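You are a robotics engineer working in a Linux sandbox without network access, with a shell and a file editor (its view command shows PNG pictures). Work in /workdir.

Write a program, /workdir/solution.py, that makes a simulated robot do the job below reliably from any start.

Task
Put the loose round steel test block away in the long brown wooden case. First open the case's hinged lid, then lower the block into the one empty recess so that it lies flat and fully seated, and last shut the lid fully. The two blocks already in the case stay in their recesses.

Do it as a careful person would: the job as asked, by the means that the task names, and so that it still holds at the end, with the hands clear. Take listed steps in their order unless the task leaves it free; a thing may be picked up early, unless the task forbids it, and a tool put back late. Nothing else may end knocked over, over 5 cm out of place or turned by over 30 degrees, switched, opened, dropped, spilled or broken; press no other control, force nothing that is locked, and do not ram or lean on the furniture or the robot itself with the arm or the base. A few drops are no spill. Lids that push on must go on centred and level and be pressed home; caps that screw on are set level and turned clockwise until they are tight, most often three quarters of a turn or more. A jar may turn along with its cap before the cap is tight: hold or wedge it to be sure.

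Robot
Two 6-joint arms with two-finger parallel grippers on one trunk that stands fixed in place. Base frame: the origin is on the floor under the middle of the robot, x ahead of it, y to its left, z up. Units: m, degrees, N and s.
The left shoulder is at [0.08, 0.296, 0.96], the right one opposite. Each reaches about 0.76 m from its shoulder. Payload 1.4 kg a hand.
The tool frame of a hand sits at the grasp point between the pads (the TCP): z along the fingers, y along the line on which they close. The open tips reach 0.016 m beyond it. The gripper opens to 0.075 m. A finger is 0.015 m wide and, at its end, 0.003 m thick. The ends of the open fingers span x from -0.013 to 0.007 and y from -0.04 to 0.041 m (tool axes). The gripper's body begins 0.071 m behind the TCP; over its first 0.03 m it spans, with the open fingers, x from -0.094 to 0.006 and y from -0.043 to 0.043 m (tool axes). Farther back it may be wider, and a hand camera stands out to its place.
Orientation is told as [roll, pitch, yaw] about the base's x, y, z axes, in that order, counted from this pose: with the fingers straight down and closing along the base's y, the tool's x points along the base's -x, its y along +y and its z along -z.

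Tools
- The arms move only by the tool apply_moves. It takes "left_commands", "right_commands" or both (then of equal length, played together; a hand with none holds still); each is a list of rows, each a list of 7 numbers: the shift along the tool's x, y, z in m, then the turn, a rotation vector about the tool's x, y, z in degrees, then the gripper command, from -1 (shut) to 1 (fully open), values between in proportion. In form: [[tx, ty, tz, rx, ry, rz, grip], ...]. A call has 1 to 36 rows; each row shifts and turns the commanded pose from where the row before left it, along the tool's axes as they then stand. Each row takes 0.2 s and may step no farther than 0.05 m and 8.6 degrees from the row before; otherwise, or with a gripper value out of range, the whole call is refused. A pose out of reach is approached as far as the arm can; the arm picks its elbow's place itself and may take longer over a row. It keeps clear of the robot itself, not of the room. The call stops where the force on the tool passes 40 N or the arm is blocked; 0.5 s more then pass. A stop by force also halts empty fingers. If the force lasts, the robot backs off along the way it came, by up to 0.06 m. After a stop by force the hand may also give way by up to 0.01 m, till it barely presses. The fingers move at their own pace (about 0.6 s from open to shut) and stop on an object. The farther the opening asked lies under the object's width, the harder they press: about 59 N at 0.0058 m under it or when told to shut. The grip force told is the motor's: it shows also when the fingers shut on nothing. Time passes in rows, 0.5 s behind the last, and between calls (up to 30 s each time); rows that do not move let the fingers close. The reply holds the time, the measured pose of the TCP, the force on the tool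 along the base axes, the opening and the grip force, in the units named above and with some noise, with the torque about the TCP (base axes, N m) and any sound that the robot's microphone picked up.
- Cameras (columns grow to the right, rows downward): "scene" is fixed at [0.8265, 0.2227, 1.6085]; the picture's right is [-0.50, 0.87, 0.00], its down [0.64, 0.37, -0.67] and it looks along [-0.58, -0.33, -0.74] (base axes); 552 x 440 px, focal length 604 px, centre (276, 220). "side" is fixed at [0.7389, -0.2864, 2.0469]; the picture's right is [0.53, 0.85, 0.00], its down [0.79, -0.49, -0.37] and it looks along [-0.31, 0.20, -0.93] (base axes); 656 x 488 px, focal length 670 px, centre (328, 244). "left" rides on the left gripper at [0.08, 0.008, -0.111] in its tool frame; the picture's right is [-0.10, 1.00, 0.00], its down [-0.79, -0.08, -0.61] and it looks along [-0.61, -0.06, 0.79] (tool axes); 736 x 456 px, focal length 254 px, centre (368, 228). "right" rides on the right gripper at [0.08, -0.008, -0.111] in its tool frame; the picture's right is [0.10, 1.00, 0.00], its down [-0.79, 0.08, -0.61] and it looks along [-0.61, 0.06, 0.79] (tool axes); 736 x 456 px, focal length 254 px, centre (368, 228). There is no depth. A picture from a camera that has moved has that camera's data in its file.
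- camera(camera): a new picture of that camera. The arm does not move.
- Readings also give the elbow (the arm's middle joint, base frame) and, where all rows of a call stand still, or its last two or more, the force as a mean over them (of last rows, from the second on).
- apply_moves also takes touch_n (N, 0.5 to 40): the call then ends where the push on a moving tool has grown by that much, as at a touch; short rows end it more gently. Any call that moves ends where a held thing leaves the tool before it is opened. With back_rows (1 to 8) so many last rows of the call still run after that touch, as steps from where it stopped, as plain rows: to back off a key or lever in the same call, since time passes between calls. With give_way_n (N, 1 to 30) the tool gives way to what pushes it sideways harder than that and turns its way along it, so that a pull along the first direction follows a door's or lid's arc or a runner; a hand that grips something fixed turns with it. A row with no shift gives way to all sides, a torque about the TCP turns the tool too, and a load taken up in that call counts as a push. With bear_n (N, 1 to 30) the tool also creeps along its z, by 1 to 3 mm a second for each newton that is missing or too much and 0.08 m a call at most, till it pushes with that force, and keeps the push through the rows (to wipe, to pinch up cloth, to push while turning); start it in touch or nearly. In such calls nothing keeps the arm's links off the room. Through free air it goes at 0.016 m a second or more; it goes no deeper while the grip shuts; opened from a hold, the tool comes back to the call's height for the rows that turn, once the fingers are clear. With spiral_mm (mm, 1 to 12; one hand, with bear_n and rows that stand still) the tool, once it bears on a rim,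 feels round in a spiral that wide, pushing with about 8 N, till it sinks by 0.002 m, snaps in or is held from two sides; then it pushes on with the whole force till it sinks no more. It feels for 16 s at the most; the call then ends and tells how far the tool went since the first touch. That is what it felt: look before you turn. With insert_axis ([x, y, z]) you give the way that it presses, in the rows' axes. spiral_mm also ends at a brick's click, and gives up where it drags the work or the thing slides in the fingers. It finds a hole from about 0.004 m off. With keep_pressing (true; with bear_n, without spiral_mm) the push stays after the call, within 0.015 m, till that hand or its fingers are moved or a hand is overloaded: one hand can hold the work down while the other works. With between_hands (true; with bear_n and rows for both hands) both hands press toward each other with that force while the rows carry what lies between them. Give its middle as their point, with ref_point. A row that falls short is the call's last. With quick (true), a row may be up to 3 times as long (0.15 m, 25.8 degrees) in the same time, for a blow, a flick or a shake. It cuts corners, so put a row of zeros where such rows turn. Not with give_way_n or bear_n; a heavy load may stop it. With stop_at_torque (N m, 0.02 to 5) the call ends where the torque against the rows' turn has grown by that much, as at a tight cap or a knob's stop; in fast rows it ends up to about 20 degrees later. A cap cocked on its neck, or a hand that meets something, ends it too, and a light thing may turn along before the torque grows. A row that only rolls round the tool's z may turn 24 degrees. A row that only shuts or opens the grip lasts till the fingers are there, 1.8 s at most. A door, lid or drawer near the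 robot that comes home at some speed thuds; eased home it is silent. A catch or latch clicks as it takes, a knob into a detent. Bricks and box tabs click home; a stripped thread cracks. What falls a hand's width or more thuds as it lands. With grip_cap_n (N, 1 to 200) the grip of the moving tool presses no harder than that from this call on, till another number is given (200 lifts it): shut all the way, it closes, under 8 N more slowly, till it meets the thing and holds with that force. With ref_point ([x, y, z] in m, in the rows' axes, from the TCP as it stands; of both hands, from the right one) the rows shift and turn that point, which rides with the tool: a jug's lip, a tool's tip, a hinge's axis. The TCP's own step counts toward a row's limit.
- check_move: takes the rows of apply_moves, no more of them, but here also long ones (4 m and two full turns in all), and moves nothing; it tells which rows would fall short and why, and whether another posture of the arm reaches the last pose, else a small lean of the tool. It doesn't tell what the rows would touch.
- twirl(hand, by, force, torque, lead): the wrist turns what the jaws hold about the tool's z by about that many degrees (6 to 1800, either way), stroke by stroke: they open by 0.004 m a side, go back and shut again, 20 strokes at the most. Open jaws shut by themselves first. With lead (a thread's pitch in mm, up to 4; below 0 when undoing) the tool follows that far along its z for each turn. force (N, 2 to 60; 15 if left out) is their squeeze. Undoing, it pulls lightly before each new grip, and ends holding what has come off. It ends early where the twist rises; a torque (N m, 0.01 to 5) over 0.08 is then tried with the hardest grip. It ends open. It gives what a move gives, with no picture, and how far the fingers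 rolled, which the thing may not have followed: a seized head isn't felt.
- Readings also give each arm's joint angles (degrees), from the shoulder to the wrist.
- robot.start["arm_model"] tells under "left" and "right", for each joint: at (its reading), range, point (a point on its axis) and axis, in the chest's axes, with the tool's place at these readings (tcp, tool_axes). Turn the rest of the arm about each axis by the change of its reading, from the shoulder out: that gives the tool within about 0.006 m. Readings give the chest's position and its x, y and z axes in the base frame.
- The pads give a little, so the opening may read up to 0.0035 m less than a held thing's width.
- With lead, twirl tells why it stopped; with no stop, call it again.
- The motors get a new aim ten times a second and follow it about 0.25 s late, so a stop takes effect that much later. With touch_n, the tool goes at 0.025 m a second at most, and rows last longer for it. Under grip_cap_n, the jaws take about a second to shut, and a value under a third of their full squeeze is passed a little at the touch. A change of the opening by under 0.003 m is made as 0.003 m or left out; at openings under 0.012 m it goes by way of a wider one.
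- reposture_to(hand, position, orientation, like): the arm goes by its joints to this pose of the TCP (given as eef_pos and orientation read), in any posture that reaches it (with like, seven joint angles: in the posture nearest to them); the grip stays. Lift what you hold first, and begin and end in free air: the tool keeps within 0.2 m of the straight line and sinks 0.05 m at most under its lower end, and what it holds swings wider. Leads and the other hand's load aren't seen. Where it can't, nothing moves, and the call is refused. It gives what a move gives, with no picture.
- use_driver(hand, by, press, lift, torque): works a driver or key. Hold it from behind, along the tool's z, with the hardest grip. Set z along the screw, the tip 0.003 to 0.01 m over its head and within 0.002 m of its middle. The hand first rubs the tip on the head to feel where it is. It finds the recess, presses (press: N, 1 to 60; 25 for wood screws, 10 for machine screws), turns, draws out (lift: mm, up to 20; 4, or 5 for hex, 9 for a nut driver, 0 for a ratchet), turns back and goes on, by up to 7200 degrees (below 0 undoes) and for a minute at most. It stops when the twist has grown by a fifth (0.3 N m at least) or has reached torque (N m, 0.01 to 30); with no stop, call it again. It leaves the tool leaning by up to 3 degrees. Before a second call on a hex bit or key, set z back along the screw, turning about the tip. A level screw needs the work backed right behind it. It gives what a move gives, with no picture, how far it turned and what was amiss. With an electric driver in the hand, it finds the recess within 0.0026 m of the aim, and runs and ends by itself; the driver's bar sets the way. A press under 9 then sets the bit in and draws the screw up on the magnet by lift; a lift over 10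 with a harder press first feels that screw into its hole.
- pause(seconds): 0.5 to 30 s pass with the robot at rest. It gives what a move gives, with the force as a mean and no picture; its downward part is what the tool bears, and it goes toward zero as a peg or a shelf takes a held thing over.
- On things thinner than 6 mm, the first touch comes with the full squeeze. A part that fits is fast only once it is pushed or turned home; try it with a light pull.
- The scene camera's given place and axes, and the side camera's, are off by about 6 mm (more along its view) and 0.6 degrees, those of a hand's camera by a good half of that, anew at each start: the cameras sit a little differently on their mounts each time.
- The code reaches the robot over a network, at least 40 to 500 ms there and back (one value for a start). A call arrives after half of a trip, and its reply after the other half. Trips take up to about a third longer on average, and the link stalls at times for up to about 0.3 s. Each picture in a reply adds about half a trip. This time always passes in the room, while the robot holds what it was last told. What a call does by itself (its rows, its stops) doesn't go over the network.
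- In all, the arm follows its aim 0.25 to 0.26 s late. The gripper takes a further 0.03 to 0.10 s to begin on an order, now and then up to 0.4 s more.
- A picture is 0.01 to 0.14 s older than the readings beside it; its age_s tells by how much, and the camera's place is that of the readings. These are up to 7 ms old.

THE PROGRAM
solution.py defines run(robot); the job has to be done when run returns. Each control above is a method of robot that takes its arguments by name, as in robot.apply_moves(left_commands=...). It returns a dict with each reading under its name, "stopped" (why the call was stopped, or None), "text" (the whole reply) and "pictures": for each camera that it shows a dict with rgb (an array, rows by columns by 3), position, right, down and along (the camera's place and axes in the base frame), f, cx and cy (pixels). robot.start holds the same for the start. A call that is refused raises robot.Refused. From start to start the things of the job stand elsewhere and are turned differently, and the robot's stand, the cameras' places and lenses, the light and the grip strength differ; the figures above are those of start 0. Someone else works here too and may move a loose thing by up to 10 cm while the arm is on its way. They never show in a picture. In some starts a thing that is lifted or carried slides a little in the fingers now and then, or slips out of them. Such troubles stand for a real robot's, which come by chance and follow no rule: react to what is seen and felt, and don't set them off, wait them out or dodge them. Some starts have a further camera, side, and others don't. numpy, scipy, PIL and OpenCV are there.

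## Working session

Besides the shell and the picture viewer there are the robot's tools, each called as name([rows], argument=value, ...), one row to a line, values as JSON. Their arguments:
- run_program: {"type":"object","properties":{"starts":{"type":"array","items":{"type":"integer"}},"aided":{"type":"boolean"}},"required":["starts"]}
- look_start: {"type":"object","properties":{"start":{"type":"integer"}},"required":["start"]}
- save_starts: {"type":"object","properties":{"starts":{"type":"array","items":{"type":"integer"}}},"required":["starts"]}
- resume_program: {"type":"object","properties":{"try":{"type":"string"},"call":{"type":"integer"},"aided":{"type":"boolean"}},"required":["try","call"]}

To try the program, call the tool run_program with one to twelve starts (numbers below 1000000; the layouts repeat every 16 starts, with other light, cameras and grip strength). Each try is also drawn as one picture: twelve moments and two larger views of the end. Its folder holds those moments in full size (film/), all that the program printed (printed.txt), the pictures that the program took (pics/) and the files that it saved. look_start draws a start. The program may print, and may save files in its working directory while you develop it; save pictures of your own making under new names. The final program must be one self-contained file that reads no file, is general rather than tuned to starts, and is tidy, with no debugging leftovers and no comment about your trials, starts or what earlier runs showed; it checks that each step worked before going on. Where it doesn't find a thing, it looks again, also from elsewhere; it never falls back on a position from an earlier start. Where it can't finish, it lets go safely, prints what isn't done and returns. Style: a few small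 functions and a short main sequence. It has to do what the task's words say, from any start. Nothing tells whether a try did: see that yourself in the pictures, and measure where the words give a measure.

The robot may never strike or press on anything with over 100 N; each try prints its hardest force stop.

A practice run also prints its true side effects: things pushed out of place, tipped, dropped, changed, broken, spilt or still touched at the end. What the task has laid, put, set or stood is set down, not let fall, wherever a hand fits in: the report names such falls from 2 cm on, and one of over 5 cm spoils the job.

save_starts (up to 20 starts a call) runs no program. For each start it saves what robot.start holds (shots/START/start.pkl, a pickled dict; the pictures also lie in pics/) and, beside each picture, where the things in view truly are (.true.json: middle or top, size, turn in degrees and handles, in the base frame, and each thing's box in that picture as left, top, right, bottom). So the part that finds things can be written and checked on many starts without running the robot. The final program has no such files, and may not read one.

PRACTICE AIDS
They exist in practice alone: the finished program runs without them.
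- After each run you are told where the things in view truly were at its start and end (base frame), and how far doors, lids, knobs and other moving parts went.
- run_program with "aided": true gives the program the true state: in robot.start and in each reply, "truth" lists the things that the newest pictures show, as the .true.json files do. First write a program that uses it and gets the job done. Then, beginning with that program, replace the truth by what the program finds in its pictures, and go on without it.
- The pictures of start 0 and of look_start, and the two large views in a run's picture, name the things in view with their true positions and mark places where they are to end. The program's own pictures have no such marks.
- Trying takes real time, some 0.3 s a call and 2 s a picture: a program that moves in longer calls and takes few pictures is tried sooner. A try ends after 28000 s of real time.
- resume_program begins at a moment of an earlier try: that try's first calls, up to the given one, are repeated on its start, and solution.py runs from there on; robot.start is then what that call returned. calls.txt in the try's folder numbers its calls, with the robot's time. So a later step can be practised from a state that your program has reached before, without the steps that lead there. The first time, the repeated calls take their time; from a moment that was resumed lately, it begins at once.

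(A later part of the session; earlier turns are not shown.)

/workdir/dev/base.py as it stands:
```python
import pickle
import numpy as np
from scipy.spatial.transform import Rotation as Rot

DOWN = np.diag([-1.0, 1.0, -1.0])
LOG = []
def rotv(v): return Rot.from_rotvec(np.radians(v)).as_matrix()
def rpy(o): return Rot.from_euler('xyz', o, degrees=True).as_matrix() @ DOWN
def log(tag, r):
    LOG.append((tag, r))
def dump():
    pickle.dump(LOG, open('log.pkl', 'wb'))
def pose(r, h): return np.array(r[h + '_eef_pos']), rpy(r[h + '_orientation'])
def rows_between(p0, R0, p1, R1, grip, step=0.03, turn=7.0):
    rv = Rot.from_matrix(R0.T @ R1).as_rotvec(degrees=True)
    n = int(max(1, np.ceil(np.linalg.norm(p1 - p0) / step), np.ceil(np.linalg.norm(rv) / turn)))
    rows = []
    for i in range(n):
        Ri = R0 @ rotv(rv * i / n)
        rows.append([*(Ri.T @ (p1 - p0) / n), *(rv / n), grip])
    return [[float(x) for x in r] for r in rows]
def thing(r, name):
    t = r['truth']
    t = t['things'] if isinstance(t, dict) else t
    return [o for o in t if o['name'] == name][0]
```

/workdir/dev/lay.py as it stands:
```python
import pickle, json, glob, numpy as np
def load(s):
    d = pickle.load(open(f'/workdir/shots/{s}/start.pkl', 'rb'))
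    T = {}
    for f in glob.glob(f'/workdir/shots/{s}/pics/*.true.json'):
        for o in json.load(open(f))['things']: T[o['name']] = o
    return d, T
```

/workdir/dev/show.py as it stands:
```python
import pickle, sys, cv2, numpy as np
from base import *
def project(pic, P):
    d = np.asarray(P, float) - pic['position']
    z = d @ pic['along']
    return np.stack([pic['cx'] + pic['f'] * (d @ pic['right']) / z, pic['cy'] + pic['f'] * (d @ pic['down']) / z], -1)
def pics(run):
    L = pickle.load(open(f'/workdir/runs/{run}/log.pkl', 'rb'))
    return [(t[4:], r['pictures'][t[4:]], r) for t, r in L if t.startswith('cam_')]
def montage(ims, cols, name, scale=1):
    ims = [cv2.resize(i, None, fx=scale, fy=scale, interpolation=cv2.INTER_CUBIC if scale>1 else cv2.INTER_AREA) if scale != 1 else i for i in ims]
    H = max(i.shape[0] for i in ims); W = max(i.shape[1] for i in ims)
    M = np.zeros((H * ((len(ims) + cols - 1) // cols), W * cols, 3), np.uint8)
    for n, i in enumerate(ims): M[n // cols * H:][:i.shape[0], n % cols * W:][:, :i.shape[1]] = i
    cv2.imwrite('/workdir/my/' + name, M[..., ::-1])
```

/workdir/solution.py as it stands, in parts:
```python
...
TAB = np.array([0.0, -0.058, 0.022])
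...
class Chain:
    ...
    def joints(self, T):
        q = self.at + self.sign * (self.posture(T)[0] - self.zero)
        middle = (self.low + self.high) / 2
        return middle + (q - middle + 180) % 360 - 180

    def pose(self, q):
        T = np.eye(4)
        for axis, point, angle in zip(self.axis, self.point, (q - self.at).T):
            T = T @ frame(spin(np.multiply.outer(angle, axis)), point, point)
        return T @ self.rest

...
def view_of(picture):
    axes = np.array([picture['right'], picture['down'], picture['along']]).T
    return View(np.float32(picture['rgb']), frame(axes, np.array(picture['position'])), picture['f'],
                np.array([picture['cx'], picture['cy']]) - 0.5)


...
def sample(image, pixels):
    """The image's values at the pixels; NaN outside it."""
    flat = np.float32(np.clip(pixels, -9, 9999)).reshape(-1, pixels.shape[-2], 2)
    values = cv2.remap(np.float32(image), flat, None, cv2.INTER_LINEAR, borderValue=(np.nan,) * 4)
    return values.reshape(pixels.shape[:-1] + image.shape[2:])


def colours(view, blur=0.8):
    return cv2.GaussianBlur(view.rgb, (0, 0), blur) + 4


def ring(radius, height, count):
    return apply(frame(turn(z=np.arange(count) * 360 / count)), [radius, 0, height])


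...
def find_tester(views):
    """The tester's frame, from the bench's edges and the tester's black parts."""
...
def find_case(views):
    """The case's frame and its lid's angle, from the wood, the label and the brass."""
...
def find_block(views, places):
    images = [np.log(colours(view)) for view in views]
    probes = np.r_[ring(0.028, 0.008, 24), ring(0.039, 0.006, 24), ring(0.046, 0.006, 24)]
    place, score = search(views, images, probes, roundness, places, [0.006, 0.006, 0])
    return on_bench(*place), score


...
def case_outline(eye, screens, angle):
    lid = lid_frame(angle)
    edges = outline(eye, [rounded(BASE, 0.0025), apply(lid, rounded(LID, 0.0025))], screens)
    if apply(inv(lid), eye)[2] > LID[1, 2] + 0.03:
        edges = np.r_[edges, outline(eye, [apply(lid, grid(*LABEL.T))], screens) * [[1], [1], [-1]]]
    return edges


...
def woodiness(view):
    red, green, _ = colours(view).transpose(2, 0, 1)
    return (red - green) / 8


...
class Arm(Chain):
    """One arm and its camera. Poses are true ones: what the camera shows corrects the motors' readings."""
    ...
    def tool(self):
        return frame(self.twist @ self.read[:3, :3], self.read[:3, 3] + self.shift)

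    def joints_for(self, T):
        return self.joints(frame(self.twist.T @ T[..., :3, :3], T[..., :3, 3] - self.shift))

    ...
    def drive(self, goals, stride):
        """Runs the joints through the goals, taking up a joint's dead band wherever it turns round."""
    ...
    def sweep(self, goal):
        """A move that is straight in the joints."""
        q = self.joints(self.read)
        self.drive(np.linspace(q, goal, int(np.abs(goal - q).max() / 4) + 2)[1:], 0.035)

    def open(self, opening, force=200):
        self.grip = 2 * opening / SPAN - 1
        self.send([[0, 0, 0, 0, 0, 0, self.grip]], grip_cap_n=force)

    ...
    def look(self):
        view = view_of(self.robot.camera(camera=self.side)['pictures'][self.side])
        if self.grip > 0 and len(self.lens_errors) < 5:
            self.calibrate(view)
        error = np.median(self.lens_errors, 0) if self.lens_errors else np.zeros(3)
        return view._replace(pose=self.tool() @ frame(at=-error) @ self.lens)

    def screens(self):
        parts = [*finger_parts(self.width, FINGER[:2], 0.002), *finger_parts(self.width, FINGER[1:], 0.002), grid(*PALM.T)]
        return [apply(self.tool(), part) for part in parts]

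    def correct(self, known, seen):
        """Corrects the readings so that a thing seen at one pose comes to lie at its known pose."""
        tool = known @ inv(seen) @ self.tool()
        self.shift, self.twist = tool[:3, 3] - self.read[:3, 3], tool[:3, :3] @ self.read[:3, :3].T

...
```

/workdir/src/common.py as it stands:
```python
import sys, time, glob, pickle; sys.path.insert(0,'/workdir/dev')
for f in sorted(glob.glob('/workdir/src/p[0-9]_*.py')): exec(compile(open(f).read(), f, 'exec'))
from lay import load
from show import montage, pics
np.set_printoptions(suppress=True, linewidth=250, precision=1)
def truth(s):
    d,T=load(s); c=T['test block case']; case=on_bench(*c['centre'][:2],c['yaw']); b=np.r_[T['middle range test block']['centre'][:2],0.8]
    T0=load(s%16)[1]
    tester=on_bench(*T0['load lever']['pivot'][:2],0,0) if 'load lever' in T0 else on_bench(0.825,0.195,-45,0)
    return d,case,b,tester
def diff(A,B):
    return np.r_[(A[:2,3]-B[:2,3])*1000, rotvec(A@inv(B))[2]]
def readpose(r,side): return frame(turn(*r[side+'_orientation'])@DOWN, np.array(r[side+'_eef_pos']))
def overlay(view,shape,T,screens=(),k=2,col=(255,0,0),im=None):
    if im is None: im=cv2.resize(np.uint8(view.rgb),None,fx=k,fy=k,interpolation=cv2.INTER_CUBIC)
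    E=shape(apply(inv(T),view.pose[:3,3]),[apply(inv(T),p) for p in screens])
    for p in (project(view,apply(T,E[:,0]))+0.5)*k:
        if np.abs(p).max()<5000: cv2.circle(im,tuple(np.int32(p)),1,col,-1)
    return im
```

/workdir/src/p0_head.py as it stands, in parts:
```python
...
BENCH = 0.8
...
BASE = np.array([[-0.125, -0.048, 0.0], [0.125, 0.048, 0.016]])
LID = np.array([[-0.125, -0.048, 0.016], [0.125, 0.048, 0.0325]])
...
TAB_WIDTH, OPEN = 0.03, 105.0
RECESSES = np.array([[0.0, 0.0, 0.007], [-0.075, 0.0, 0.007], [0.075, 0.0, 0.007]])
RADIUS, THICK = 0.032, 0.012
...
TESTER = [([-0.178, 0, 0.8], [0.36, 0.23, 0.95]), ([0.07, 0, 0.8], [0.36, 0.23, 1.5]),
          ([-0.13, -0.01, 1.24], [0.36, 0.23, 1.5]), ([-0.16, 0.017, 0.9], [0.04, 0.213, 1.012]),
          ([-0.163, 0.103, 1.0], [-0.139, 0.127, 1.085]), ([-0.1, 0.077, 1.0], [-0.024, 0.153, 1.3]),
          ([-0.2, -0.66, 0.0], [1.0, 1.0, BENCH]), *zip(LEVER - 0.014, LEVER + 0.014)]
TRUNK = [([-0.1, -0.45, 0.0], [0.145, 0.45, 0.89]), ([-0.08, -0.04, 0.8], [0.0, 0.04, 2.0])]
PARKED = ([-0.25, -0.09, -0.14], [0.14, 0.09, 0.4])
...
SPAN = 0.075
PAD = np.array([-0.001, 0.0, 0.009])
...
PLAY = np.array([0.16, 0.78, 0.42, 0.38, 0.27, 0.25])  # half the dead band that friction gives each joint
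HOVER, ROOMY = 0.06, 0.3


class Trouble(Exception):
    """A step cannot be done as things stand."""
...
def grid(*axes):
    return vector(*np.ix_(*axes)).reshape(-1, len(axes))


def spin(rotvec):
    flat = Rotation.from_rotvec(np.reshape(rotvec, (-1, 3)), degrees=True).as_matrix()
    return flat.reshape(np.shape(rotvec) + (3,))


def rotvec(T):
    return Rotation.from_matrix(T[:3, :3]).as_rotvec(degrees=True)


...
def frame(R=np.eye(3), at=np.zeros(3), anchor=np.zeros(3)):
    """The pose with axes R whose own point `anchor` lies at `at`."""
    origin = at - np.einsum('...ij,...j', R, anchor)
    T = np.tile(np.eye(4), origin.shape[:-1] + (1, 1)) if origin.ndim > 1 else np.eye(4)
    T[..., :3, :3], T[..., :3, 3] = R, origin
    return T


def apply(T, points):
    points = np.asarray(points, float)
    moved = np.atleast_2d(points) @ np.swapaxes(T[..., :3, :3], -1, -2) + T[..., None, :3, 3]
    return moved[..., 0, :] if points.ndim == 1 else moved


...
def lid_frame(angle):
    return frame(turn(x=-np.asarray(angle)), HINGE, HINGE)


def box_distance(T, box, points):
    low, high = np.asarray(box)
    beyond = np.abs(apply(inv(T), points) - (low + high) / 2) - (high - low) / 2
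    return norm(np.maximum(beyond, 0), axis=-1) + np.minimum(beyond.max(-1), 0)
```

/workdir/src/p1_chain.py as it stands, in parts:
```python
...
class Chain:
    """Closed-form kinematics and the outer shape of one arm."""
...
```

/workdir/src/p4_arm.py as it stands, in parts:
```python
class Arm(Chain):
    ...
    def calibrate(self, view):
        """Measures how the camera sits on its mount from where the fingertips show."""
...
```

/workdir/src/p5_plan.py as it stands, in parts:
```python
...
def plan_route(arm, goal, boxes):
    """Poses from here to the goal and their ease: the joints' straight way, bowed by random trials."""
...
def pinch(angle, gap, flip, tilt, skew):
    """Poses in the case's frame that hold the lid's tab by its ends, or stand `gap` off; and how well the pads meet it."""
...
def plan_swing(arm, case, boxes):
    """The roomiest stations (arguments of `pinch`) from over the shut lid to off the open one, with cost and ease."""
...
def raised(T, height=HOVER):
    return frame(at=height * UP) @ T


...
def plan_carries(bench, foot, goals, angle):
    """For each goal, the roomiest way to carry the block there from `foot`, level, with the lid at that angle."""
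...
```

```bash
cd /workdir/src; cat > p6_job.py <<'E'
# ---------------------------------------------------------------- the job

class Bench:
    """The robot's arms and what is known of the things in front of them."""

    def __init__(self, robot):
        self.robot, self.arms = robot, [Arm(robot, side) for side in ('right', 'left')]
        self.tester = self.case = self.angle = self.block = None
        self.recess, self.seated, self.views = RECESSES[0], False, []

    def boxes(self, arm, angle=None):
        """What the arm has to keep off; with the lid's angle, the case too."""
        boxes = [(self.tester, box) for box in TESTER] + [(np.eye(4), box) for box in TRUNK]
        boxes += [(frame(at=other.home[:3, 3]), PARKED) for other in self.arms if other is not arm]
        return boxes if angle is None else boxes + [(self.case, BASE), (self.case @ lid_frame(angle), LID)]

    def spots(self, step, margin):
        """Places on the free part of the bench, at least `margin` from its edges, the tester and the case."""
        spots = apply(self.tester, grid(np.arange(margin - 0.19, 0.25, step), np.arange(margin - 0.65, -margin, step), [BENCH]))
        return spots[box_distance(self.case, BASE, spots) > margin]


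def travel(bench, arm, goal):
    """Takes the hand to the goal by a free way, with the other arm parked."""
    for other in bench.arms:
        if other is not arm:
            park(bench, other)
    route, ease = plan_route(arm, goal, bench.boxes(arm, bench.angle))
    if ease.min() < min(ease[0], ease[-1], ROOMY) - 0.15:
        raise Trouble(f'no free way for the {arm.side} arm')
    arm.drive(arm.joints_for(route[1:]), 0.03)


def park(bench, arm):
    if norm((arm.tool() - arm.home)[:3, 3]) > 0.04:
        arm.drive(arm.joints_for(plan_route(arm, arm.home, bench.boxes(arm, bench.angle))[0][1:]), 0.03)


def draw_in(arm):
    """Parks an arm before the bench is known: first toward its shoulder, then round."""
    now, home = arm.joints(arm.read), arm.joints(arm.home)
    arm.sweep(np.r_[now[0], home[1:5], now[5]])
    arm.sweep(home)


def survey(bench):
    """Finds the tester, the case and the loose block."""
    names = [name for name in bench.robot.start['pictures'] if name not in ('left', 'right')]
    bench.views = fixed = [view_of(bench.robot.camera(camera=name)['pictures'][name]) for name in names]
    if bench.tester is None:
        bench.tester, score = find_tester(fixed, [arm.look() for arm in bench.arms])
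    bench.case, bench.angle, score = find_case(fixed)
    if not bench.seated:
        bench.block, score = find_block(fixed, bench.spots(0.006, 0.01) * [1, 1, 0])


def sight_case(bench, arm, angle, slack):
    view = arm.look()
    seen, share = fit(view, woodiness(view), lambda *args: case_outline(*args, angle), bench.case, slack, arm.screens())
    if share < 0.5:
        raise Trouble('the case does not show as expected')
    arm.correct(bench.case, seen)
    return view._replace(pose=bench.case @ inv(seen) @ view.pose)


def block_in(view, arm, guess, slack):
    seen, share = fit(view, np.log(colours(view)) / 0.1, block_outline, guess, slack, arm.screens())
    if share < 0.5:
        raise Trouble('the block does not show as expected')
    return seen


def swing_lid(bench, angle):
    """Pinches the lid's tab by its ends and carries it round, open or shut."""
    plans = [(*plan_swing(arm, bench.case, bench.boxes(arm)), arm) for arm in bench.arms]
    _, stations, ease, arm = min(plans, key=lambda plan: plan[0])
    if ease < 0.1:
        raise Trouble("no arm can work the lid's tab")
    stations = stations if angle else stations[::-1]

    def at(stage):
        return bench.case @ pinch(*(np.interp(stage, np.arange(10), column) for column in stations.T))[0]

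    arm.open(0.05)
    travel(bench, arm, at(0))
    for stage, slack in ((0.7, ROUGH), (1, FINE), (1, FINE)):
        sight_case(bench, arm, bench.angle, slack)
        arm.move(at(stage))
    arm.open(0, force=10)
    if abs(arm.width - TAB_WIDTH) > 0.005:
        raise Trouble("the fingers missed the lid's tab")
    arm.drive(arm.joints_for(at(np.linspace(1, 7.75 if angle else 8, 24)[1:])), 0.012)
    bench.angle = angle
    arm.open(0.045)
    arm.move(at(9), within=0.01)
    view = sight_case(bench, arm, angle, FINE)
    if angle:
        wood = sample(woodiness(view), project(view, apply(bench.case, RECESSES[:, None] + ring(0.02, 0, 12))))
        bench.recess = RECESSES[(wood > 1).sum(1).argmax()]


def pick_up(bench, arm, grasp):
    """Closes in on the block by sight, grips it by its rim and lifts it; returns its pose in the hand."""
    arm.open(SPAN)
    travel(bench, arm, raised(grasp))
    for height, slack in ((0.018, ROUGH), (0, FINE)):
        arm.correct(bench.block, block_in(arm.look(), arm, bench.block, slack))
        arm.move(raised(grasp, height))
    held = inv(grasp) @ bench.block
    arm.open(0)
    if not holds_block(arm):
        raise Trouble('the fingers missed the block')
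    arm.move(raised(grasp), within=0.01)
    return held


def holds_block(arm):
    return arm.grip < 0 and abs(arm.width - 2 * RADIUS) < 0.006


def set_down(arm, pose):
    arm.move(pose, within=0.003)
    arm.drive(arm.joints_for(raised(pose, -0.004)[None]), 0.004)
    arm.open(0.071)
    arm.move(raised(pose), within=0.01)


def seat_block(bench):
    goal = bench.case @ frame(at=bench.recess)
    ease, arm, grasp, place = plan_carries(bench, bench.block[:3, 3], [goal[:3, 3]], OPEN)[0]
    held = pick_up(bench, arm, grasp)
    travel(bench, arm, raised(place))
    for height, slack in ((0.03, ROUGH), (0.015, FINE)):
        view = sight_case(bench, arm, OPEN, slack)
        held = inv(arm.tool()) @ block_in(view, arm, arm.tool() @ held, FINE)
        place = frame(place[:3, :3], goal[:3, 3], held[:3, 3])
        arm.move(raised(place, height))
    set_down(arm, place)
    bench.block = block_in(sight_case(bench, arm, OPEN, FINE), arm, goal, FINE)
    bench.seated = True


def run(robot):
    bench = Bench(robot)
    for arm in bench.arms:
        draw_in(arm)
    survey(bench)
    swing_lid(bench, OPEN)
    seat_block(bench)
    swing_lid(bench, 0)
    for arm in bench.arms:
        park(bench, arm)
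E
python3 - <<'E'
s=open('/workdir/src/p0_head.py').read()
s=s.replace("HOVER, ROOMY = 0.06, 0.3\n","\nHOVER, ROOMY = 0.06, 0.3\nROUGH, FINE = (0.01, 3.5), (0.003, 1.0)  # how far a pose may be off before and after a first close look\n")
open('/workdir/src/p0_head.py','w').write(s)
E
cat > dbg.py <<'E'


import pickle
LOG = []
NOSIDE = False
class Spy:
    def __init__(self, robot):
        self._r = robot; self.start = robot.start; self.Refused = robot.Refused; self.last = robot.start
        if NOSIDE: self.start['pictures'].pop('side', None)
        LOG.append(('start', robot.start))
    def __getattr__(self, name):
        def call(**k):
            r = getattr(self._r, name)(**k)
            if name == 'camera':
                r['reading'] = self.last; LOG.append(('cam_' + k['camera'], r))
            else:
                self.last = r; r['args'] = k; LOG.append((name, r))
                extra = [l for l in r['text'].split('\n') if not l.startswith(('time', 'left_', 'right_', 'chest')) and 'joints allow' not in l]
                if extra or r['stopped']: note('   !!', r['time'], r['stopped'], extra)
            return r
        return call
def note(*a):
    LOG.append(('note', ' '.join(str(x) for x in a)))
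_fit = fit
def fit(view, image, shape, guess, slack, screens=()):
    T, share = _fit(view, image, shape, guess, slack, screens)
    if len(screens):
        eye = apply(inv(T), view.pose[:3, 3]); E = shape(eye, [apply(inv(T), p) for p in screens])
        p = apply(view.pose, [0, -0.01, 0.15])
        LOG.append(('fit', dict(kind='case' if image.ndim == 2 else 'block', share=share, n=len(E), px=project(view, apply(T, E[:, 0])) if len(E) else np.zeros((0, 2)),
                    d=(apply(T @ inv(guess), p) - p) * 1000 if image.ndim == 2 else (T - guess)[:3, 3] * 1000, r=rotvec(T @ inv(guess)), T=T, guess=guess, view=view._replace(rgb=None), screens=screens, slack=slack)))
    return T, share
def _wrap(name, show):
    f = globals()[name]
    def g(*a, **k):
        r = f(*a, **k); note(name, *show(a, r)); return r
    globals()[name] = g
def _xy(T): return np.r_[T[:2, 3] * 1000, rotvec(T)[2]].round(1)
_wrap('find_tester', lambda a, r: (_xy(r[0]), round(float(r[1]), 2)))
_wrap('find_case', lambda a, r: (_xy(r[0]), r[1], round(float(r[2]), 2)))
_wrap('find_block', lambda a, r: (_xy(r[0]), round(float(r[1]), 2)))
_wrap('plan_route', lambda a, r: (a[0].side, np.round([r[1][0], r[1].min(), r[1][-1]], 2)))
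_move, _open = Arm.move, Arm.open
def move(self, goal, *a, **k):
    n = len(LOG); _move(self, goal, *a, **k)
    note('  move', len(LOG) - n, 'err', (apply(self.tool(), PAD) - apply(goal, PAD)) * 1000, rotvec(self.tool() @ inv(goal)), 'F', self.robot.last[self.side + '_ft_force'])
def open_(self, *a, **k):
    _open(self, *a, **k); note('  grip', self.width, self.robot.last[self.side + '_grasp_force'])
Arm.move, Arm.open = move, open_
_run = run
def run(robot):
    np.set_printoptions(suppress=True, precision=1, linewidth=200)
    spy = Spy(robot)
    try: _run(spy)
    finally:
        print('t', spy.last['time']); pickle.dump(LOG, open('log.pkl', 'wb'))
E
cat > rep.py <<'E'
import sys,glob,pickle,cv2,numpy as np
from collections import namedtuple
sys.path.insert(0,'/workdir/dev')
from show import montage
View = namedtuple('View', 'rgb pose focal centre')
class U(pickle.Unpickler):
    def find_class(s,m,n): return View if n=='View' else super().find_class(m,n)
def log(run):
    run=sorted(glob.glob(f'/workdir/runs/*{run}'))[-1]
    return U(open(run+'/log.pkl','rb')).load()
if __name__=='__main__':
  np.set_printoptions(suppress=True,precision=1,linewidth=200)
  L=log(sys.argv[1]); ims=[]; n=0; quiet='q' in sys.argv[2:]
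  for k,r in L:
    if k=='note' and not (quiet and r.startswith('  move')): print(r)
    elif k.startswith('cam_'): ims.append(r['pictures'][k[4:]]['rgb'].copy()); cv2.putText(ims[-1],str(len(ims)-1),(5,30),0,1,(255,255,0),2)
    elif k=='fit' and ims and r['slack']!=(0.005,0.3):
        print(f" fit#{len(ims)-1} {r['kind']} {r['share']:.2f} n{r['n']}",r['d'],r['r'])
        for p in r['px']:
            if np.abs(p).max()<5000: cv2.circle(ims[-1],tuple(np.int32(p+.5)),1,(255,0,0) if r['kind']=='case' else (0,0,255),-1)
  sel=[int(a) for a in sys.argv[2:] if a.isdigit()]
  montage([ims[i] for i in sel] if sel else ims,min(len(sel),3) if sel else 5,'rep.png',(1 if len(sel)<7 else .66) if sel else 0.5)
E
sed -i "s/view=view._replace(rgb=None)/view=tuple(view._replace(rgb=None))/" dbg.py
cat > build.sh <<'E'
cd /workdir/src; cat p[0-9]_*.py dbg.py > ../solution.py; [ "$1" = noside ] && sed -i 's/^NOSIDE = False/NOSIDE = True/' ../solution.py; python3 -m pyflakes ../solution.py 2>/dev/null; python3 -c "import sys; sys.path.insert(0,'/workdir'); import solution"
E
sh build.sh
```

```text
(no output)
```

run_program(starts=[1])

```text
start 1: the program crashed; ended at 42 s after 19 calls; force stops 0; side effects: none; picture: runs/012_start1/film.png
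truly, at the start (base frame, m): block case lid middle [0.569, -0.037, 0.828], turned to -0.0 degrees (shut 0.0, open 105.0); middle range test block middle [0.352, 0.025, 0.806], turned 111.0 degrees; block case top [0.569, -0.037, 0.807], turned -79.0 degrees; load lever middle [0.466, 0.261, 0.942], turned to -0.0 degrees (shut 0.0, open 60.0); handwheel middle [0.425, 0.4, 1.009], turned to -0.0 degrees (shut -1350.0, open 1560.0); anvil middle [0.428, 0.4, 1.129], slid to -0.0 (shut -0.03, open 0.035); test block case middle [0.569, -0.037, 0.808], turned -79.0 degrees; magnifying glass middle [0.63, -0.27, 0.809], turned 5.0 degrees
truly, at the end (base frame, m): block case lid middle [0.642, -0.023, 0.861], turned to 105.0 degrees (shut 0.0, open 105.0); middle range test block middle [0.352, 0.025, 0.806], turned 111.0 degrees; block case top [0.569, -0.037, 0.807], turned -79.0 degrees; test block case middle [0.569, -0.037, 0.808], turned -79.0 degrees; low range test block middle [0.555, 0.037, 0.813], turned -79.0 degrees; high range test block middle [0.583, -0.111, 0.813], turned -79.0 degrees; handwheel middle [0.425, 0.4, 1.009], turned to -0.0 degrees (shut -1350.0, open 1560.0); magnifying glass middle [0.63, -0.27, 0.809], turned 5.0 degrees; load lever middle [0.466, 0.261, 0.942], turned to -0.0 degrees (shut 0.0, open 60.0); pass tray middle [0.85, 0.08, 0.83], turned -90.0 degrees; anvil middle [0.428, 0.4, 1.129], slid to -0.0 (shut -0.03, open 0.035); spanner middle [0.875, 0.062, 0.808], turned -90.0 degrees; reject tray middle [0.85, -0.21, 0.83], turned -90.0 degrees; spanner middle [0.915, 0.064, 0.807], turned -90.0 degrees; spanner middle [0.915, -0.209, 0.807], turned -88.0 degrees
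truly, parts that move: block case lid turns from 0 (shut) to 105 (open) degrees: -0 at the start, -0 to 105 on the way, 105 at the end; load lever turns from 0 (shut) to 60 (open) degrees: -0 at the start, -0 to -0 on the way, -0 at the end; handwheel turns from -1350 (shut) to 1560 (open) degrees: -0 at the start, -0 to -0 on the way, -0 at the end; anvil slides from -30 (shut) to 35 (open) mm: -0 at the start, -0 to -0 on the way, -0 at the end
t 41.8
Traceback (most recent call last):
  File "solution.py", line 780, in run
    try: _run(spy)
         ~~~~^^^^^
  File "solution.py", line 722, in run
    swing_lid(bench, OPEN)
    ~~~~~~~~~^^^^^^^^^^^^^
  File "solution.py", line 666, in swing_lid
    arm.drive(arm.joints_for(at(np.linspace(1, 7.75 if angle else 8, 24)[1:])), 0.012)
    ~~~~~~~~~^^^^^^^^^^^^^^^^^^^^^^^^^^^^^^^^^^^^^^^^^^^^^^^^^^^^^^^^^^^^^^^^^^^^^^^^^
  File "solution.py", line 458, in drive
    self.send(rows)
    ~~~~~~~~~^^^^^^
  File "solution.py", line 438, in send
    raise Trouble(f"the {self.side} arm stopped: {reply['stopped'] or 'out of reach'}")
<run_path>.Trouble: the right arm stopped: stopped in row 30 (right hand): the held thing left the tool; the commanded pose is now the measured one
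```

```bash
cd /workdir/src; python3 rep.py 012_start1; cat ../runs/012_start1/calls.txt | cut -c1-120
```

```text
find_tester [486.3 293.7   0.1] 0.66
find_case [563.3 -27.5 -79.5] 0.0 0.95
find_block [345.4  38.5   0. ] 0.86
  grip 0.0499 0.2
plan_route right [0.9 0.8 0.8]
 fit#4 case 1.00 n246 [ 5.5 -2.8  7.4] [ 0.2 -3.2  1.2]
  move 2 err [0.2 0.7 0.7] [-0.2 -0.3  0.1] F [-3.1, -2.3, 0.7]
 fit#5 case 0.90 n244 [ 0.2 -0.1  0.6] [-0.  -0.4 -0.2]
  move 1 err [-0.6 -0.4 -0.6] [ 0.  -0.1  0.1] F [-4.6, -3.4, 1.1]
 fit#6 case 0.94 n195 [ 1.3 -1.4  0.3] [-0.   0.2 -0.2]
  move 1 err [-0.6  0.5 -0.2] [ 0.1  0.3 -0.2] F [-5.7, -2.2, 0.3]
  grip 0.0298 11.3
   !! 41.8 stopped in row 30 (right hand): the held thing left the tool; the commanded pose is now the measured one ['stopped in row 30 (right hand): the held thing left the tool; the commanded pose is now the measured one']
1 3.0 s apply_moves
2 5.7 s apply_moves
3 8.6 s apply_moves
4 10.3 s apply_moves
5 10.5 s camera
6 11.0 s camera
7 11.5 s camera
8 12.0 s camera
9 16.2 s apply_moves
10 22.8 s apply_moves
11 23.2 s camera
12 26.0 s apply_moves
13 27.3 s apply_moves
14 27.6 s camera
15 29.4 s apply_moves
16 29.6 s camera
17 31.5 s apply_moves
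18 34.4 s apply_moves
19 41.8 s apply_moves
```

View /workdir/runs/012_start1/film.png

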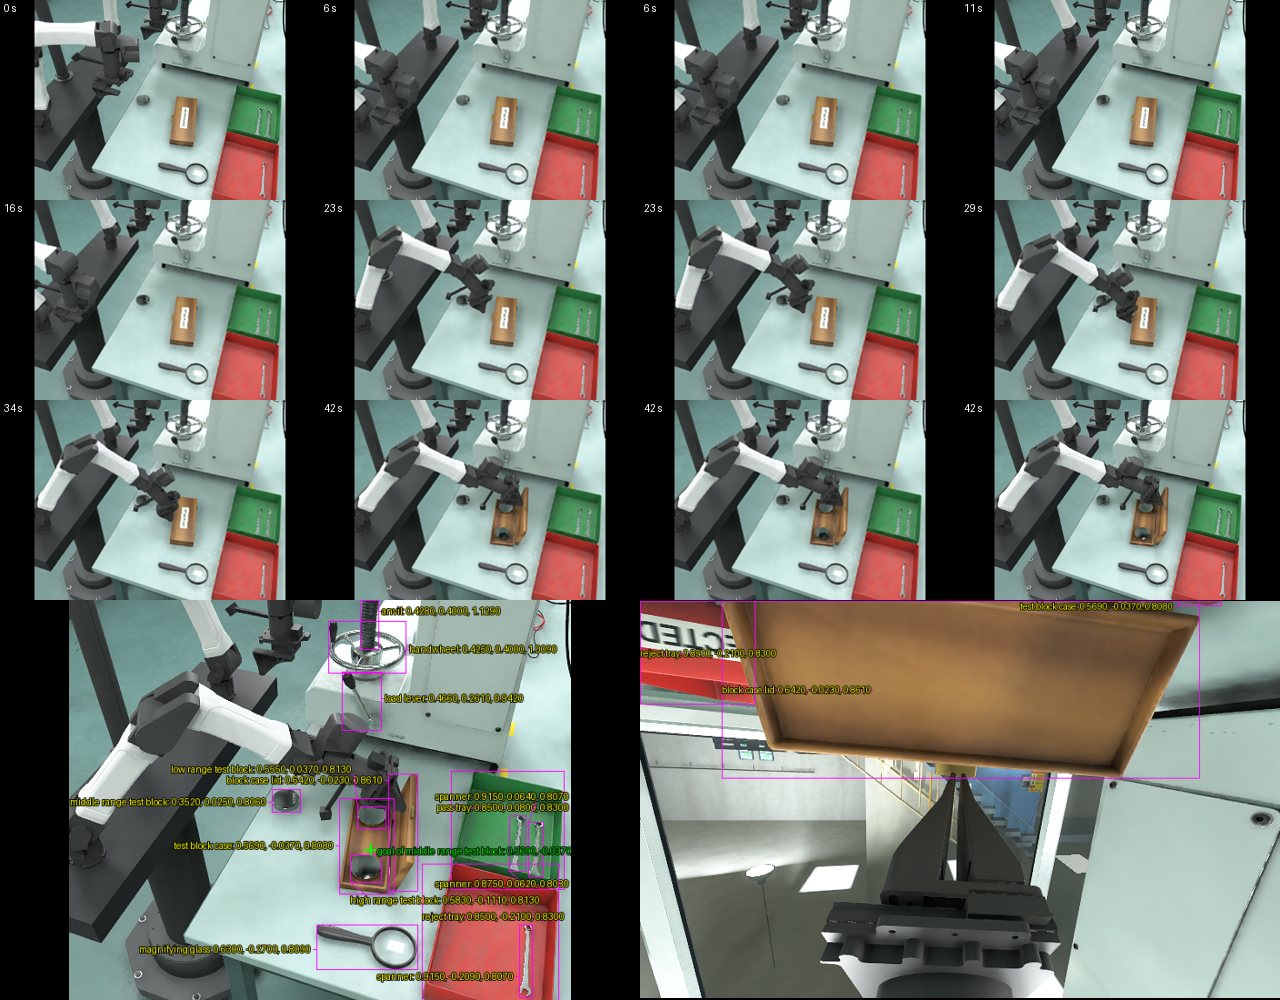

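```bash
cd /workdir/src; cat > x_swing.py <<'E'


def run(robot):
    bench = Bench(robot)
    for arm in bench.arms:
        draw_in(arm)
    survey(bench)
    plans = [(*plan_swing(arm, bench.case, bench.boxes(arm)), arm) for arm in bench.arms]
    _, stations, ease, arm = min(plans, key=lambda plan: plan[0])
    def at(stage):
        return bench.case @ pinch(*(np.interp(stage, np.arange(10), column) for column in stations.T))[0]
    arm.open(0.05)
    travel(bench, arm, at(0))
    for stage, slack in ((0.7, ROUGH), (1, FINE), (1, FINE)):
        sight_case(bench, arm, bench.angle, slack)
        arm.move(at(stage))
    arm.open(0, force=10)
    for k in range(1, 8):
        try: arm.drive(arm.joints_for(at(np.linspace(k, min(k + 1, 7.75), 4)[1:])), 0.012)
        except Trouble as t: print(t)
        ang = 15 * (min(k + 1, 7.75) - 1)
        view = arm.look()
        best = max(((*fit(view, woodiness(view), lambda *args: case_outline(*args, a), bench.case, FINE, arm.screens()), a) for a in ang + np.array([-6, -3, 0, 3])), key=lambda x: x[1])
        p = apply(arm.tool(), PAD)
        print(ang, 'read', (apply(inv(bench.case @ lid_frame(ang)), p) - TAB) * 1000, 'seen', (apply(inv(best[0] @ lid_frame(best[2])), p) - TAB) * 1000, best[2], round(best[1], 2), arm.width, robot.last[arm.side + '_ft_force'])
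E
cat p[0-9]_*.py x_swing.py dbg.py > ../solution.py
```

```text
(no output)
```

run_program(starts=[1], aided=true)

```text
start 1: the program ran to its end; ended at 60 s after 34 calls; force stops 0; side effects: block case lid is still touched; picture: runs/013_start1/film.png
truly, at the start (base frame, m): block case lid middle [0.569, -0.037, 0.828], turned to -0.0 degrees (shut 0.0, open 105.0); middle range test block middle [0.352, 0.025, 0.806], turned 111.0 degrees; block case top [0.569, -0.037, 0.807], turned -79.0 degrees; load lever middle [0.466, 0.261, 0.942], turned to -0.0 degrees (shut 0.0, open 60.0); handwheel middle [0.425, 0.4, 1.009], turned to -0.0 degrees (shut -1350.0, open 1560.0); anvil middle [0.428, 0.4, 1.129], slid to -0.0 (shut -0.03, open 0.035); test block case middle [0.569, -0.037, 0.808], turned -79.0 degrees; magnifying glass middle [0.63, -0.27, 0.809], turned 5.0 degrees
truly, at the end (base frame, m): block case lid middle [0.645, -0.023, 0.86], turned to 105.0 degrees (shut 0.0, open 105.0); middle range test block middle [0.352, 0.025, 0.806], turned 111.0 degrees; block case top [0.57, -0.037, 0.81], turned -79.0 degrees; test block case middle [0.57, -0.037, 0.811], turned -79.0 degrees; low range test block middle [0.556, 0.037, 0.816], turned -79.0 degrees; high range test block middle [0.584, -0.111, 0.816], turned -79.0 degrees; handwheel middle [0.425, 0.4, 1.009], turned to -0.0 degrees (shut -1350.0, open 1560.0); pass tray middle [0.85, 0.08, 0.83], turned -90.0 degrees; magnifying glass middle [0.63, -0.27, 0.809], turned 5.0 degrees; spanner middle [0.875, 0.062, 0.808], turned -90.0 degrees; load lever middle [0.466, 0.261, 0.942], turned to -0.0 degrees (shut 0.0, open 60.0); anvil middle [0.428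, 0.4, 1.129], slid to -0.0 (shut -0.03, open 0.035); reject tray middle [0.85, -0.21, 0.83], turned -90.0 degrees; spanner middle [0.915, 0.064, 0.807], turned -90.0 degrees; spanner middle [0.915, -0.209, 0.807], turned -88.0 degrees
truly, parts that move: block case lid turns from 0 (shut) to 105 (open) degrees: -0 at the start, -0 to 105 on the way, 105 at the end; load lever turns from 0 (shut) to 60 (open) degrees: -0 at the start, -0 to -0 on the way, -0 at the end; handwheel turns from -1350 (shut) to 1560 (open) degrees: -0 at the start, -0 to -0 on the way, -0 at the end; anvil slides from -30 (shut) to 35 (open) mm: -0 at the start, -0 to -0 on the way, -0 at the end
15 read [ 0.  -0.3 -5.7] seen [-0.2 -0.3 -0.9] 12 0.56 0.0298 [-0.7, 0.3, -4.4]
30 read [ 0.3 -1.2 -3.3] seen [-0.9  0.2 -5. ] 30 0.66 0.0301 [6.8, 4.5, -1.6]
45 read [ 1.5 -1.2  2. ] seen [ 1.3  2.5 -4.1] 48 0.62 0.0301 [4.3, 3.8, -1.2]
60 read [ 1.3 -1.3 -1.5] seen [-0.7  1.9 -8.2] 63 0.63 0.0298 [-3.4, -1.1, -0.3]
75 read [ 0.7 -3.   5. ] seen [-0.3  0.5  0.6] 78 0.56 0.0298 [2.7, 1.1, 0.0]
the right arm stopped: stopped in row 4 (right hand): the held thing left the tool; the commanded pose is now the measured one
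90 read [-2.3 -6.8  2.7] seen [-2.6 -6.5 -4.1] 93 0.54 0.0096 [-1.0, 0.0, -0.2]
101.25 read [-0.9  1.9 -3.1] seen [-1.4  4.8 -9.6] 104.25 0.61 0.0 [-10.8, -5.8, 0.8]
t 59.9
```

```bash
cd /workdir/src; cat > t_track.py <<'E'
exec(open('common.py').read())
from rep import log
L=log(sys.argv[1]); side=sys.argv[2]; st=L[0][1]; ch=Chain(st,side)
aim=readpose(st,side); prev=None
np.set_printoptions(precision=2)
for k,r in L:
    if k!='apply_moves' or side+'_commands' not in r['args']: continue
    for row in r['args'][side+'_commands']: aim=aim@frame(spin(row[3:6]),np.array(row[:3]))
    rd=readpose(r,side)
    if r['stopped']: aim=rd
    q=ch.joints(rd)
    print(r['time'],len(r['args'][side+'_commands']),'dq',q-(prev if prev is not None else q),'lag',ch.joints(aim)-q, np.round(r[side+'_ft_force']))
    prev=q
print(q)
E
python3 t_track.py 013_start1 right; python3 rep.py 013_start1 6 7 9 10 11 12 >/dev/null
```

```text
3.0 11 dq [0. 0. 0. 0. 0. 0.] lag [ 0.06 -0.54  0.7  -0.45  0.23 -0.14] [3. 2. 2.]
5.6 9 dq [-25.36   0.73   0.88  -0.36   0.31 -25.46] lag [-0.24  0.49  0.06 -0.09 -0.07 -0.43] [1. 2. 2.]
16.6 1 dq [-0.09  0.32  0.03  0.06 -0.    0.01] lag [-0.15  0.17  0.04 -0.15 -0.07 -0.44] [-2.  1. -1.]
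23.2 25 dq [ 35.37  45.54 -20.18 -64.29  15.08  19.34] lag [ 0.12  0.52 -0.36 -0.49  0.24  0.22] [-6. -6.  0.]
26.3 7 dq [ -1.56   5.53   2.04 -10.8    0.13  -2.91] lag [-0.06  0.66  0.35 -0.49  0.11 -0.32] [-5. -2.  3.]
27.5 2 dq [ 0.29  0.41 -0.43 -0.03 -0.17 -0.09] lag [ 0.1   0.39 -0.19 -0.46 -0.42 -0.23] [-3. -3.  0.]
28.7 2 dq [-0.21 -0.4   0.34 -0.2  -0.52 -0.15] lag [-0.17 -1.03  0.61 -0.26  0.1  -0.08] [ 7.  6. -2.]
30.2 3 dq [-0.09  0.18  0.24  0.58  0.8   0.41] lag [-0.08  0.48  0.37  0.15  0.37  0.21] [-4. -2.  1.]
32.5 3 dq [-0.18  2.81 -1.34 -2.36  0.29 -0.5 ] lag [-0.21  0.79 -0.45 -0.94  0.2  -0.16] [-3. -2.  3.]
33.6 2 dq [-0.2   0.24 -0.06 -0.1  -0.46  0.31] lag [-0.14  0.86 -0.4  -1.18 -0.04  0.16] [-5. -2.  3.]
37.4 1 dq [-0.07  0.27 -0.13  0.07 -0.04  0.08] lag [-0.07  0.59 -0.26 -1.25 -0.    0.08] [-2. -0.  2.]
39.0 4 dq [-0.16 -1.7  -3.68  5.8  -0.03 -0.23] lag [-0.16 -1.48 -0.45 -0.43 -0.13 -0.68] [-1.  0. -4.]
42.3 5 dq [ 0.01 -2.95  0.91 -3.12  1.22 -1.41] lag [-0.18 -1.37 -0.06 -1.34  0.41 -0.89] [ 7.  4. -2.]
45.8 5 dq [-0.52 -0.5  -1.64 -3.54  0.99 -2.1 ] lag [-0.03 -1.24 -0.69 -1.68  0.38 -0.7 ] [ 4.  4. -1.]
49.3 5 dq [-0.33  1.31 -2.01 -3.91  1.08 -1.57] lag [-0.13  0.54 -0.56 -2.62 -0.14 -0.87] [-3. -1. -0.]
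52.8 5 dq [-0.91  3.32 -2.94 -7.47  0.01 -2.76] lag [-0.04  0.36 -0.26 -1.54 -0.48 -0.29] [3. 1. 0.]
56.8 4 dq [-0.81  3.89 -3.06 -6.3  -1.15 -1.53] lag [0. 0. 0. 0. 0. 0.] [-1.  0. -0.]
59.9 5 dq [-0.49  4.38 -6.76  4.52  0.28  0.01] lag [-0.37  1.13 -0.57 -0.74 -0.45 -0.49] [-11.  -6.   1.]
[ 30.22  43.82  80.19 -10.31 107.82   6.95]
```

View /workdir/my/rep.png

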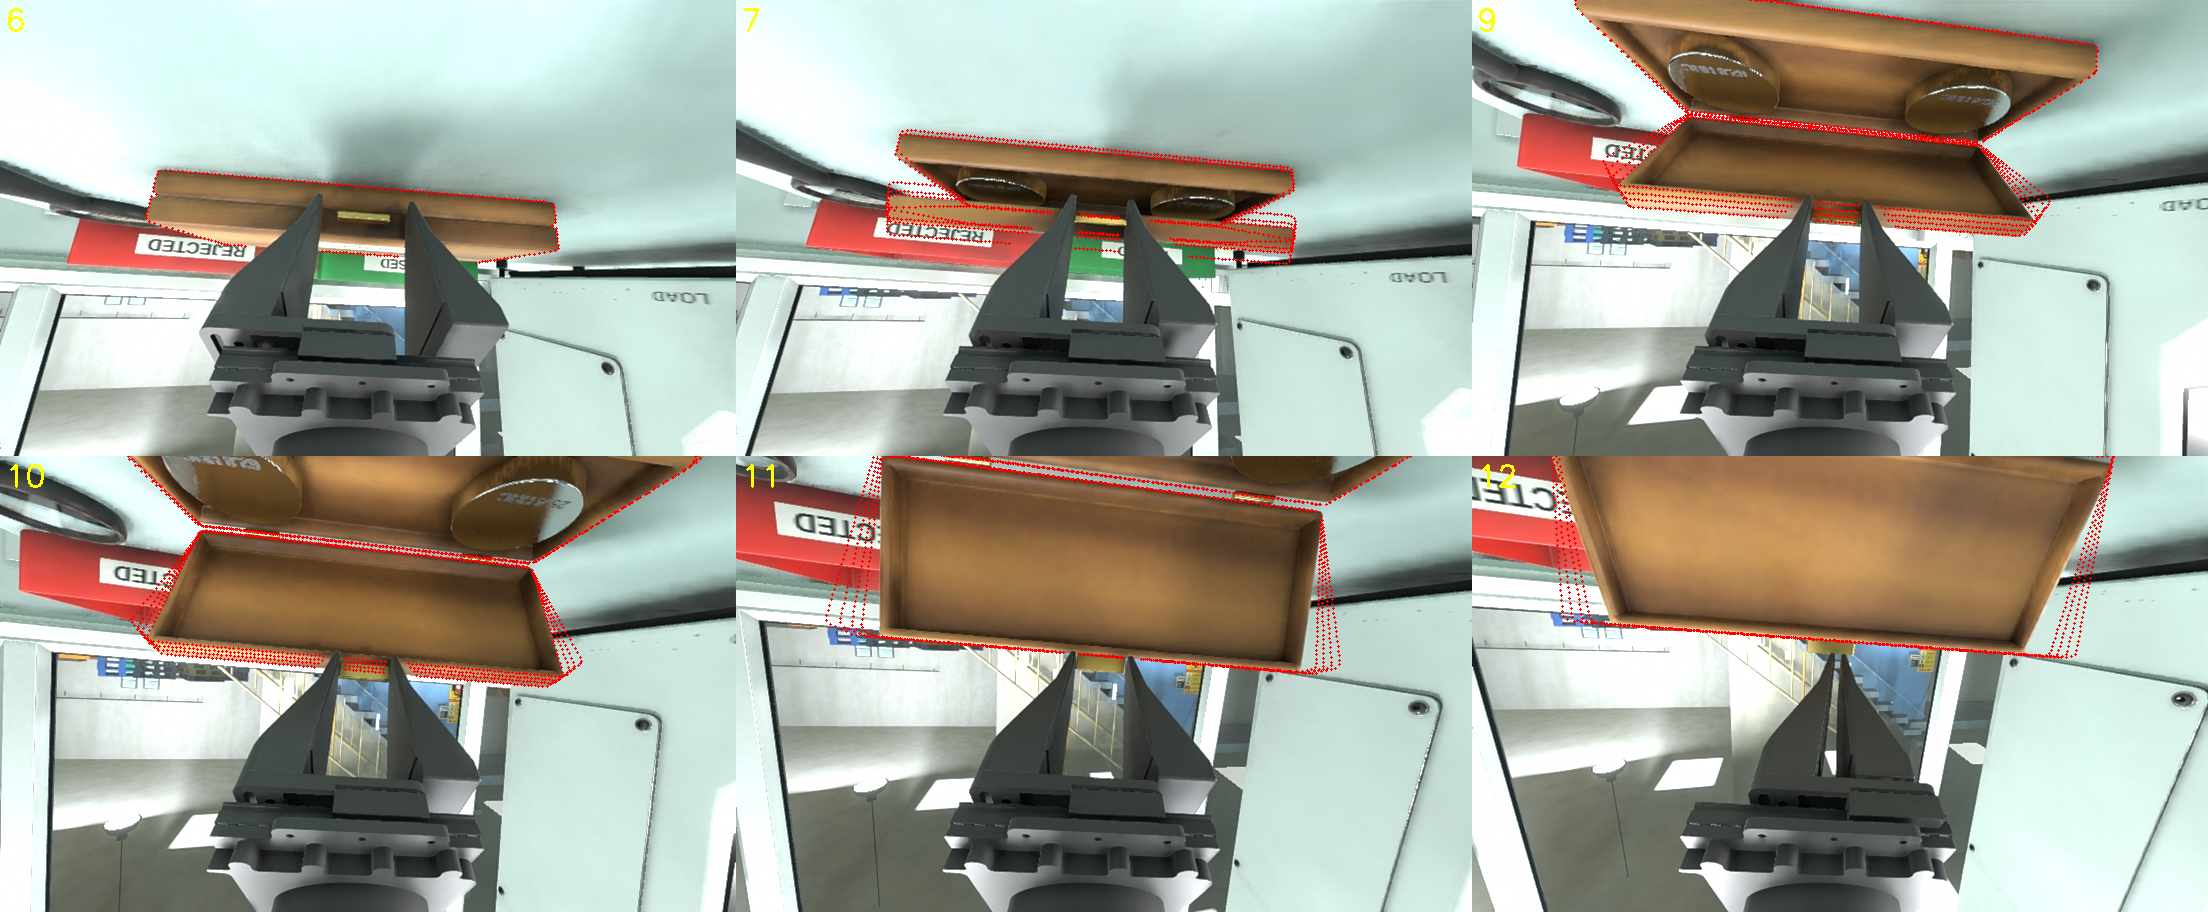

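```bash
cd /workdir/src; cat > t_tab.py <<'E'
exec(open('common.py').read())
from rep import log
L=log(sys.argv[1]); side=sys.argv[2]; st=L[0][1]
class R: pass
r=R(); r.start=st; arm=Arm(r,side); n=-1; done=set()
errs=[]
for k,r in L:
    if k.startswith('cam_'):
        n+=1; pic=r
        if k=='cam_'+side: arm.note(r['reading']); arm.calibrate(view_of(r['pictures'][side])) if arm.width>0.04 else 0
    if k=='fit' and r['kind']=='case' and r['slack']!=(0.005,0.3) and n not in done:
        done.add(n); v=View(np.float32(pic['pictures'][side]['rgb']),*r['view'][1:])
        tool=v.pose@inv(frame(at=-np.median(arm.lens_errors,0))@arm.lens)
        ang=[o['now'] for o in pic['truth'] if o['name']=='block case lid'][0]
        T,q=fit(v,woodiness(v),lambda *a:case_outline(*a,ang),r['guess'],(0.004,1.5),r['screens'])
        H=inv(T@lid_frame(ang))@tool
        print(n,round(ang,1),round(q,2),'pad in lid',apply(H,PAD)*1000,'tip',apply(H,[0.001,0,0.0143])*1000,'finger dir',round(np.degrees(np.arctan2(H[1,2],-H[2,2]))),'TAB in tool',apply(inv(H),TAB)*1000,'case shift',(apply(T,TAB)-apply(r['guess'],TAB))*1000)
E
python3 t_tab.py 013_start1 right; python3 - <<'E'
import sys; sys.path.insert(0,'/workdir/src')
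from rep import *
L=log('013_start1'); ims=[r['pictures'][k[4:]]['rgb'] for k,r in L if k.startswith('cam_')]
montage([ims[i][150:270,290:450] for i in range(5,13)],4,'rep.png',3)
E
```

```text
4 -0.0 0.97 pad in lid [ -3.7 -88.7  73.9] tip [ -3.7 -87.1  68.4] finger dir 37 TAB in tool [ 5.8 -4.3 68.8] case shift [ 7.8 -0.6  8.6]
5 -0.0 0.95 pad in lid [  1.4 -69.3  34.8] tip [  1.4 -67.5  29.4] finger dir 39 TAB in tool [-1.7  1.3 26.1] case shift [ 1.5 -1.6  0.7]
6 -0.0 0.94 pad in lid [ -0.7 -58.4  21.5] tip [ -0.7 -56.5  16.1] finger dir 40 TAB in tool [-1.6 -0.7  8.9] case shift [ 0.2 -0.3  0.9]
7 13.1 0.86 pad in lid [ -0.1 -58.   18.6] tip [ -0.1 -55.   13.8] finger dir 53 TAB in tool [-3.7 -0.1  7. ] case shift [-0.1 -0.2  1.3]
8 29.7 0.64 pad in lid [ -2.5 -57.4  18.1] tip [ -2.5 -52.9  14.7] finger dir 74 TAB in tool [-4.6 -2.5  7.4] case shift [-0.2 -2.7  1.7]
9 47.9 0.6 pad in lid [  1.7 -55.5  18.1] tip [  1.6 -50.   16.8] finger dir 97 TAB in tool [-5.2  1.7  7. ] case shift [-1.4 -0.2  2.7]
10 63.2 0.62 pad in lid [ -0.6 -56.1  13.7] tip [ -0.5 -50.5  14.4] finger dir 118 TAB in tool [-9.3 -0.6 11.2] case shift [-0.4 -1.9  3.3]
11 85.0 0.67 pad in lid [  0.2 -56.8  10.4] tip [  0.1 -52.2  13.7] finger dir 147 TAB in tool [-8.4  0.1 18. ] case shift [-3.9 -0.7  5.1]
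12 105.0 0.88 pad in lid [ -4.9 -58.3  -1.3] tip [ -5.  -55.6   3.6] finger dir 172 TAB in tool [-4.1 -5.3 32. ] case shift [-2.9 -2.5  6.8]
13 105.0 0.64 pad in lid [ -1.6 -52.8  11.5] tip [ -1.7 -49.9  16.3] finger dir 169 TAB in tool [-8.  -1.7 18.3] case shift [0.9 0.6 3.4]
```

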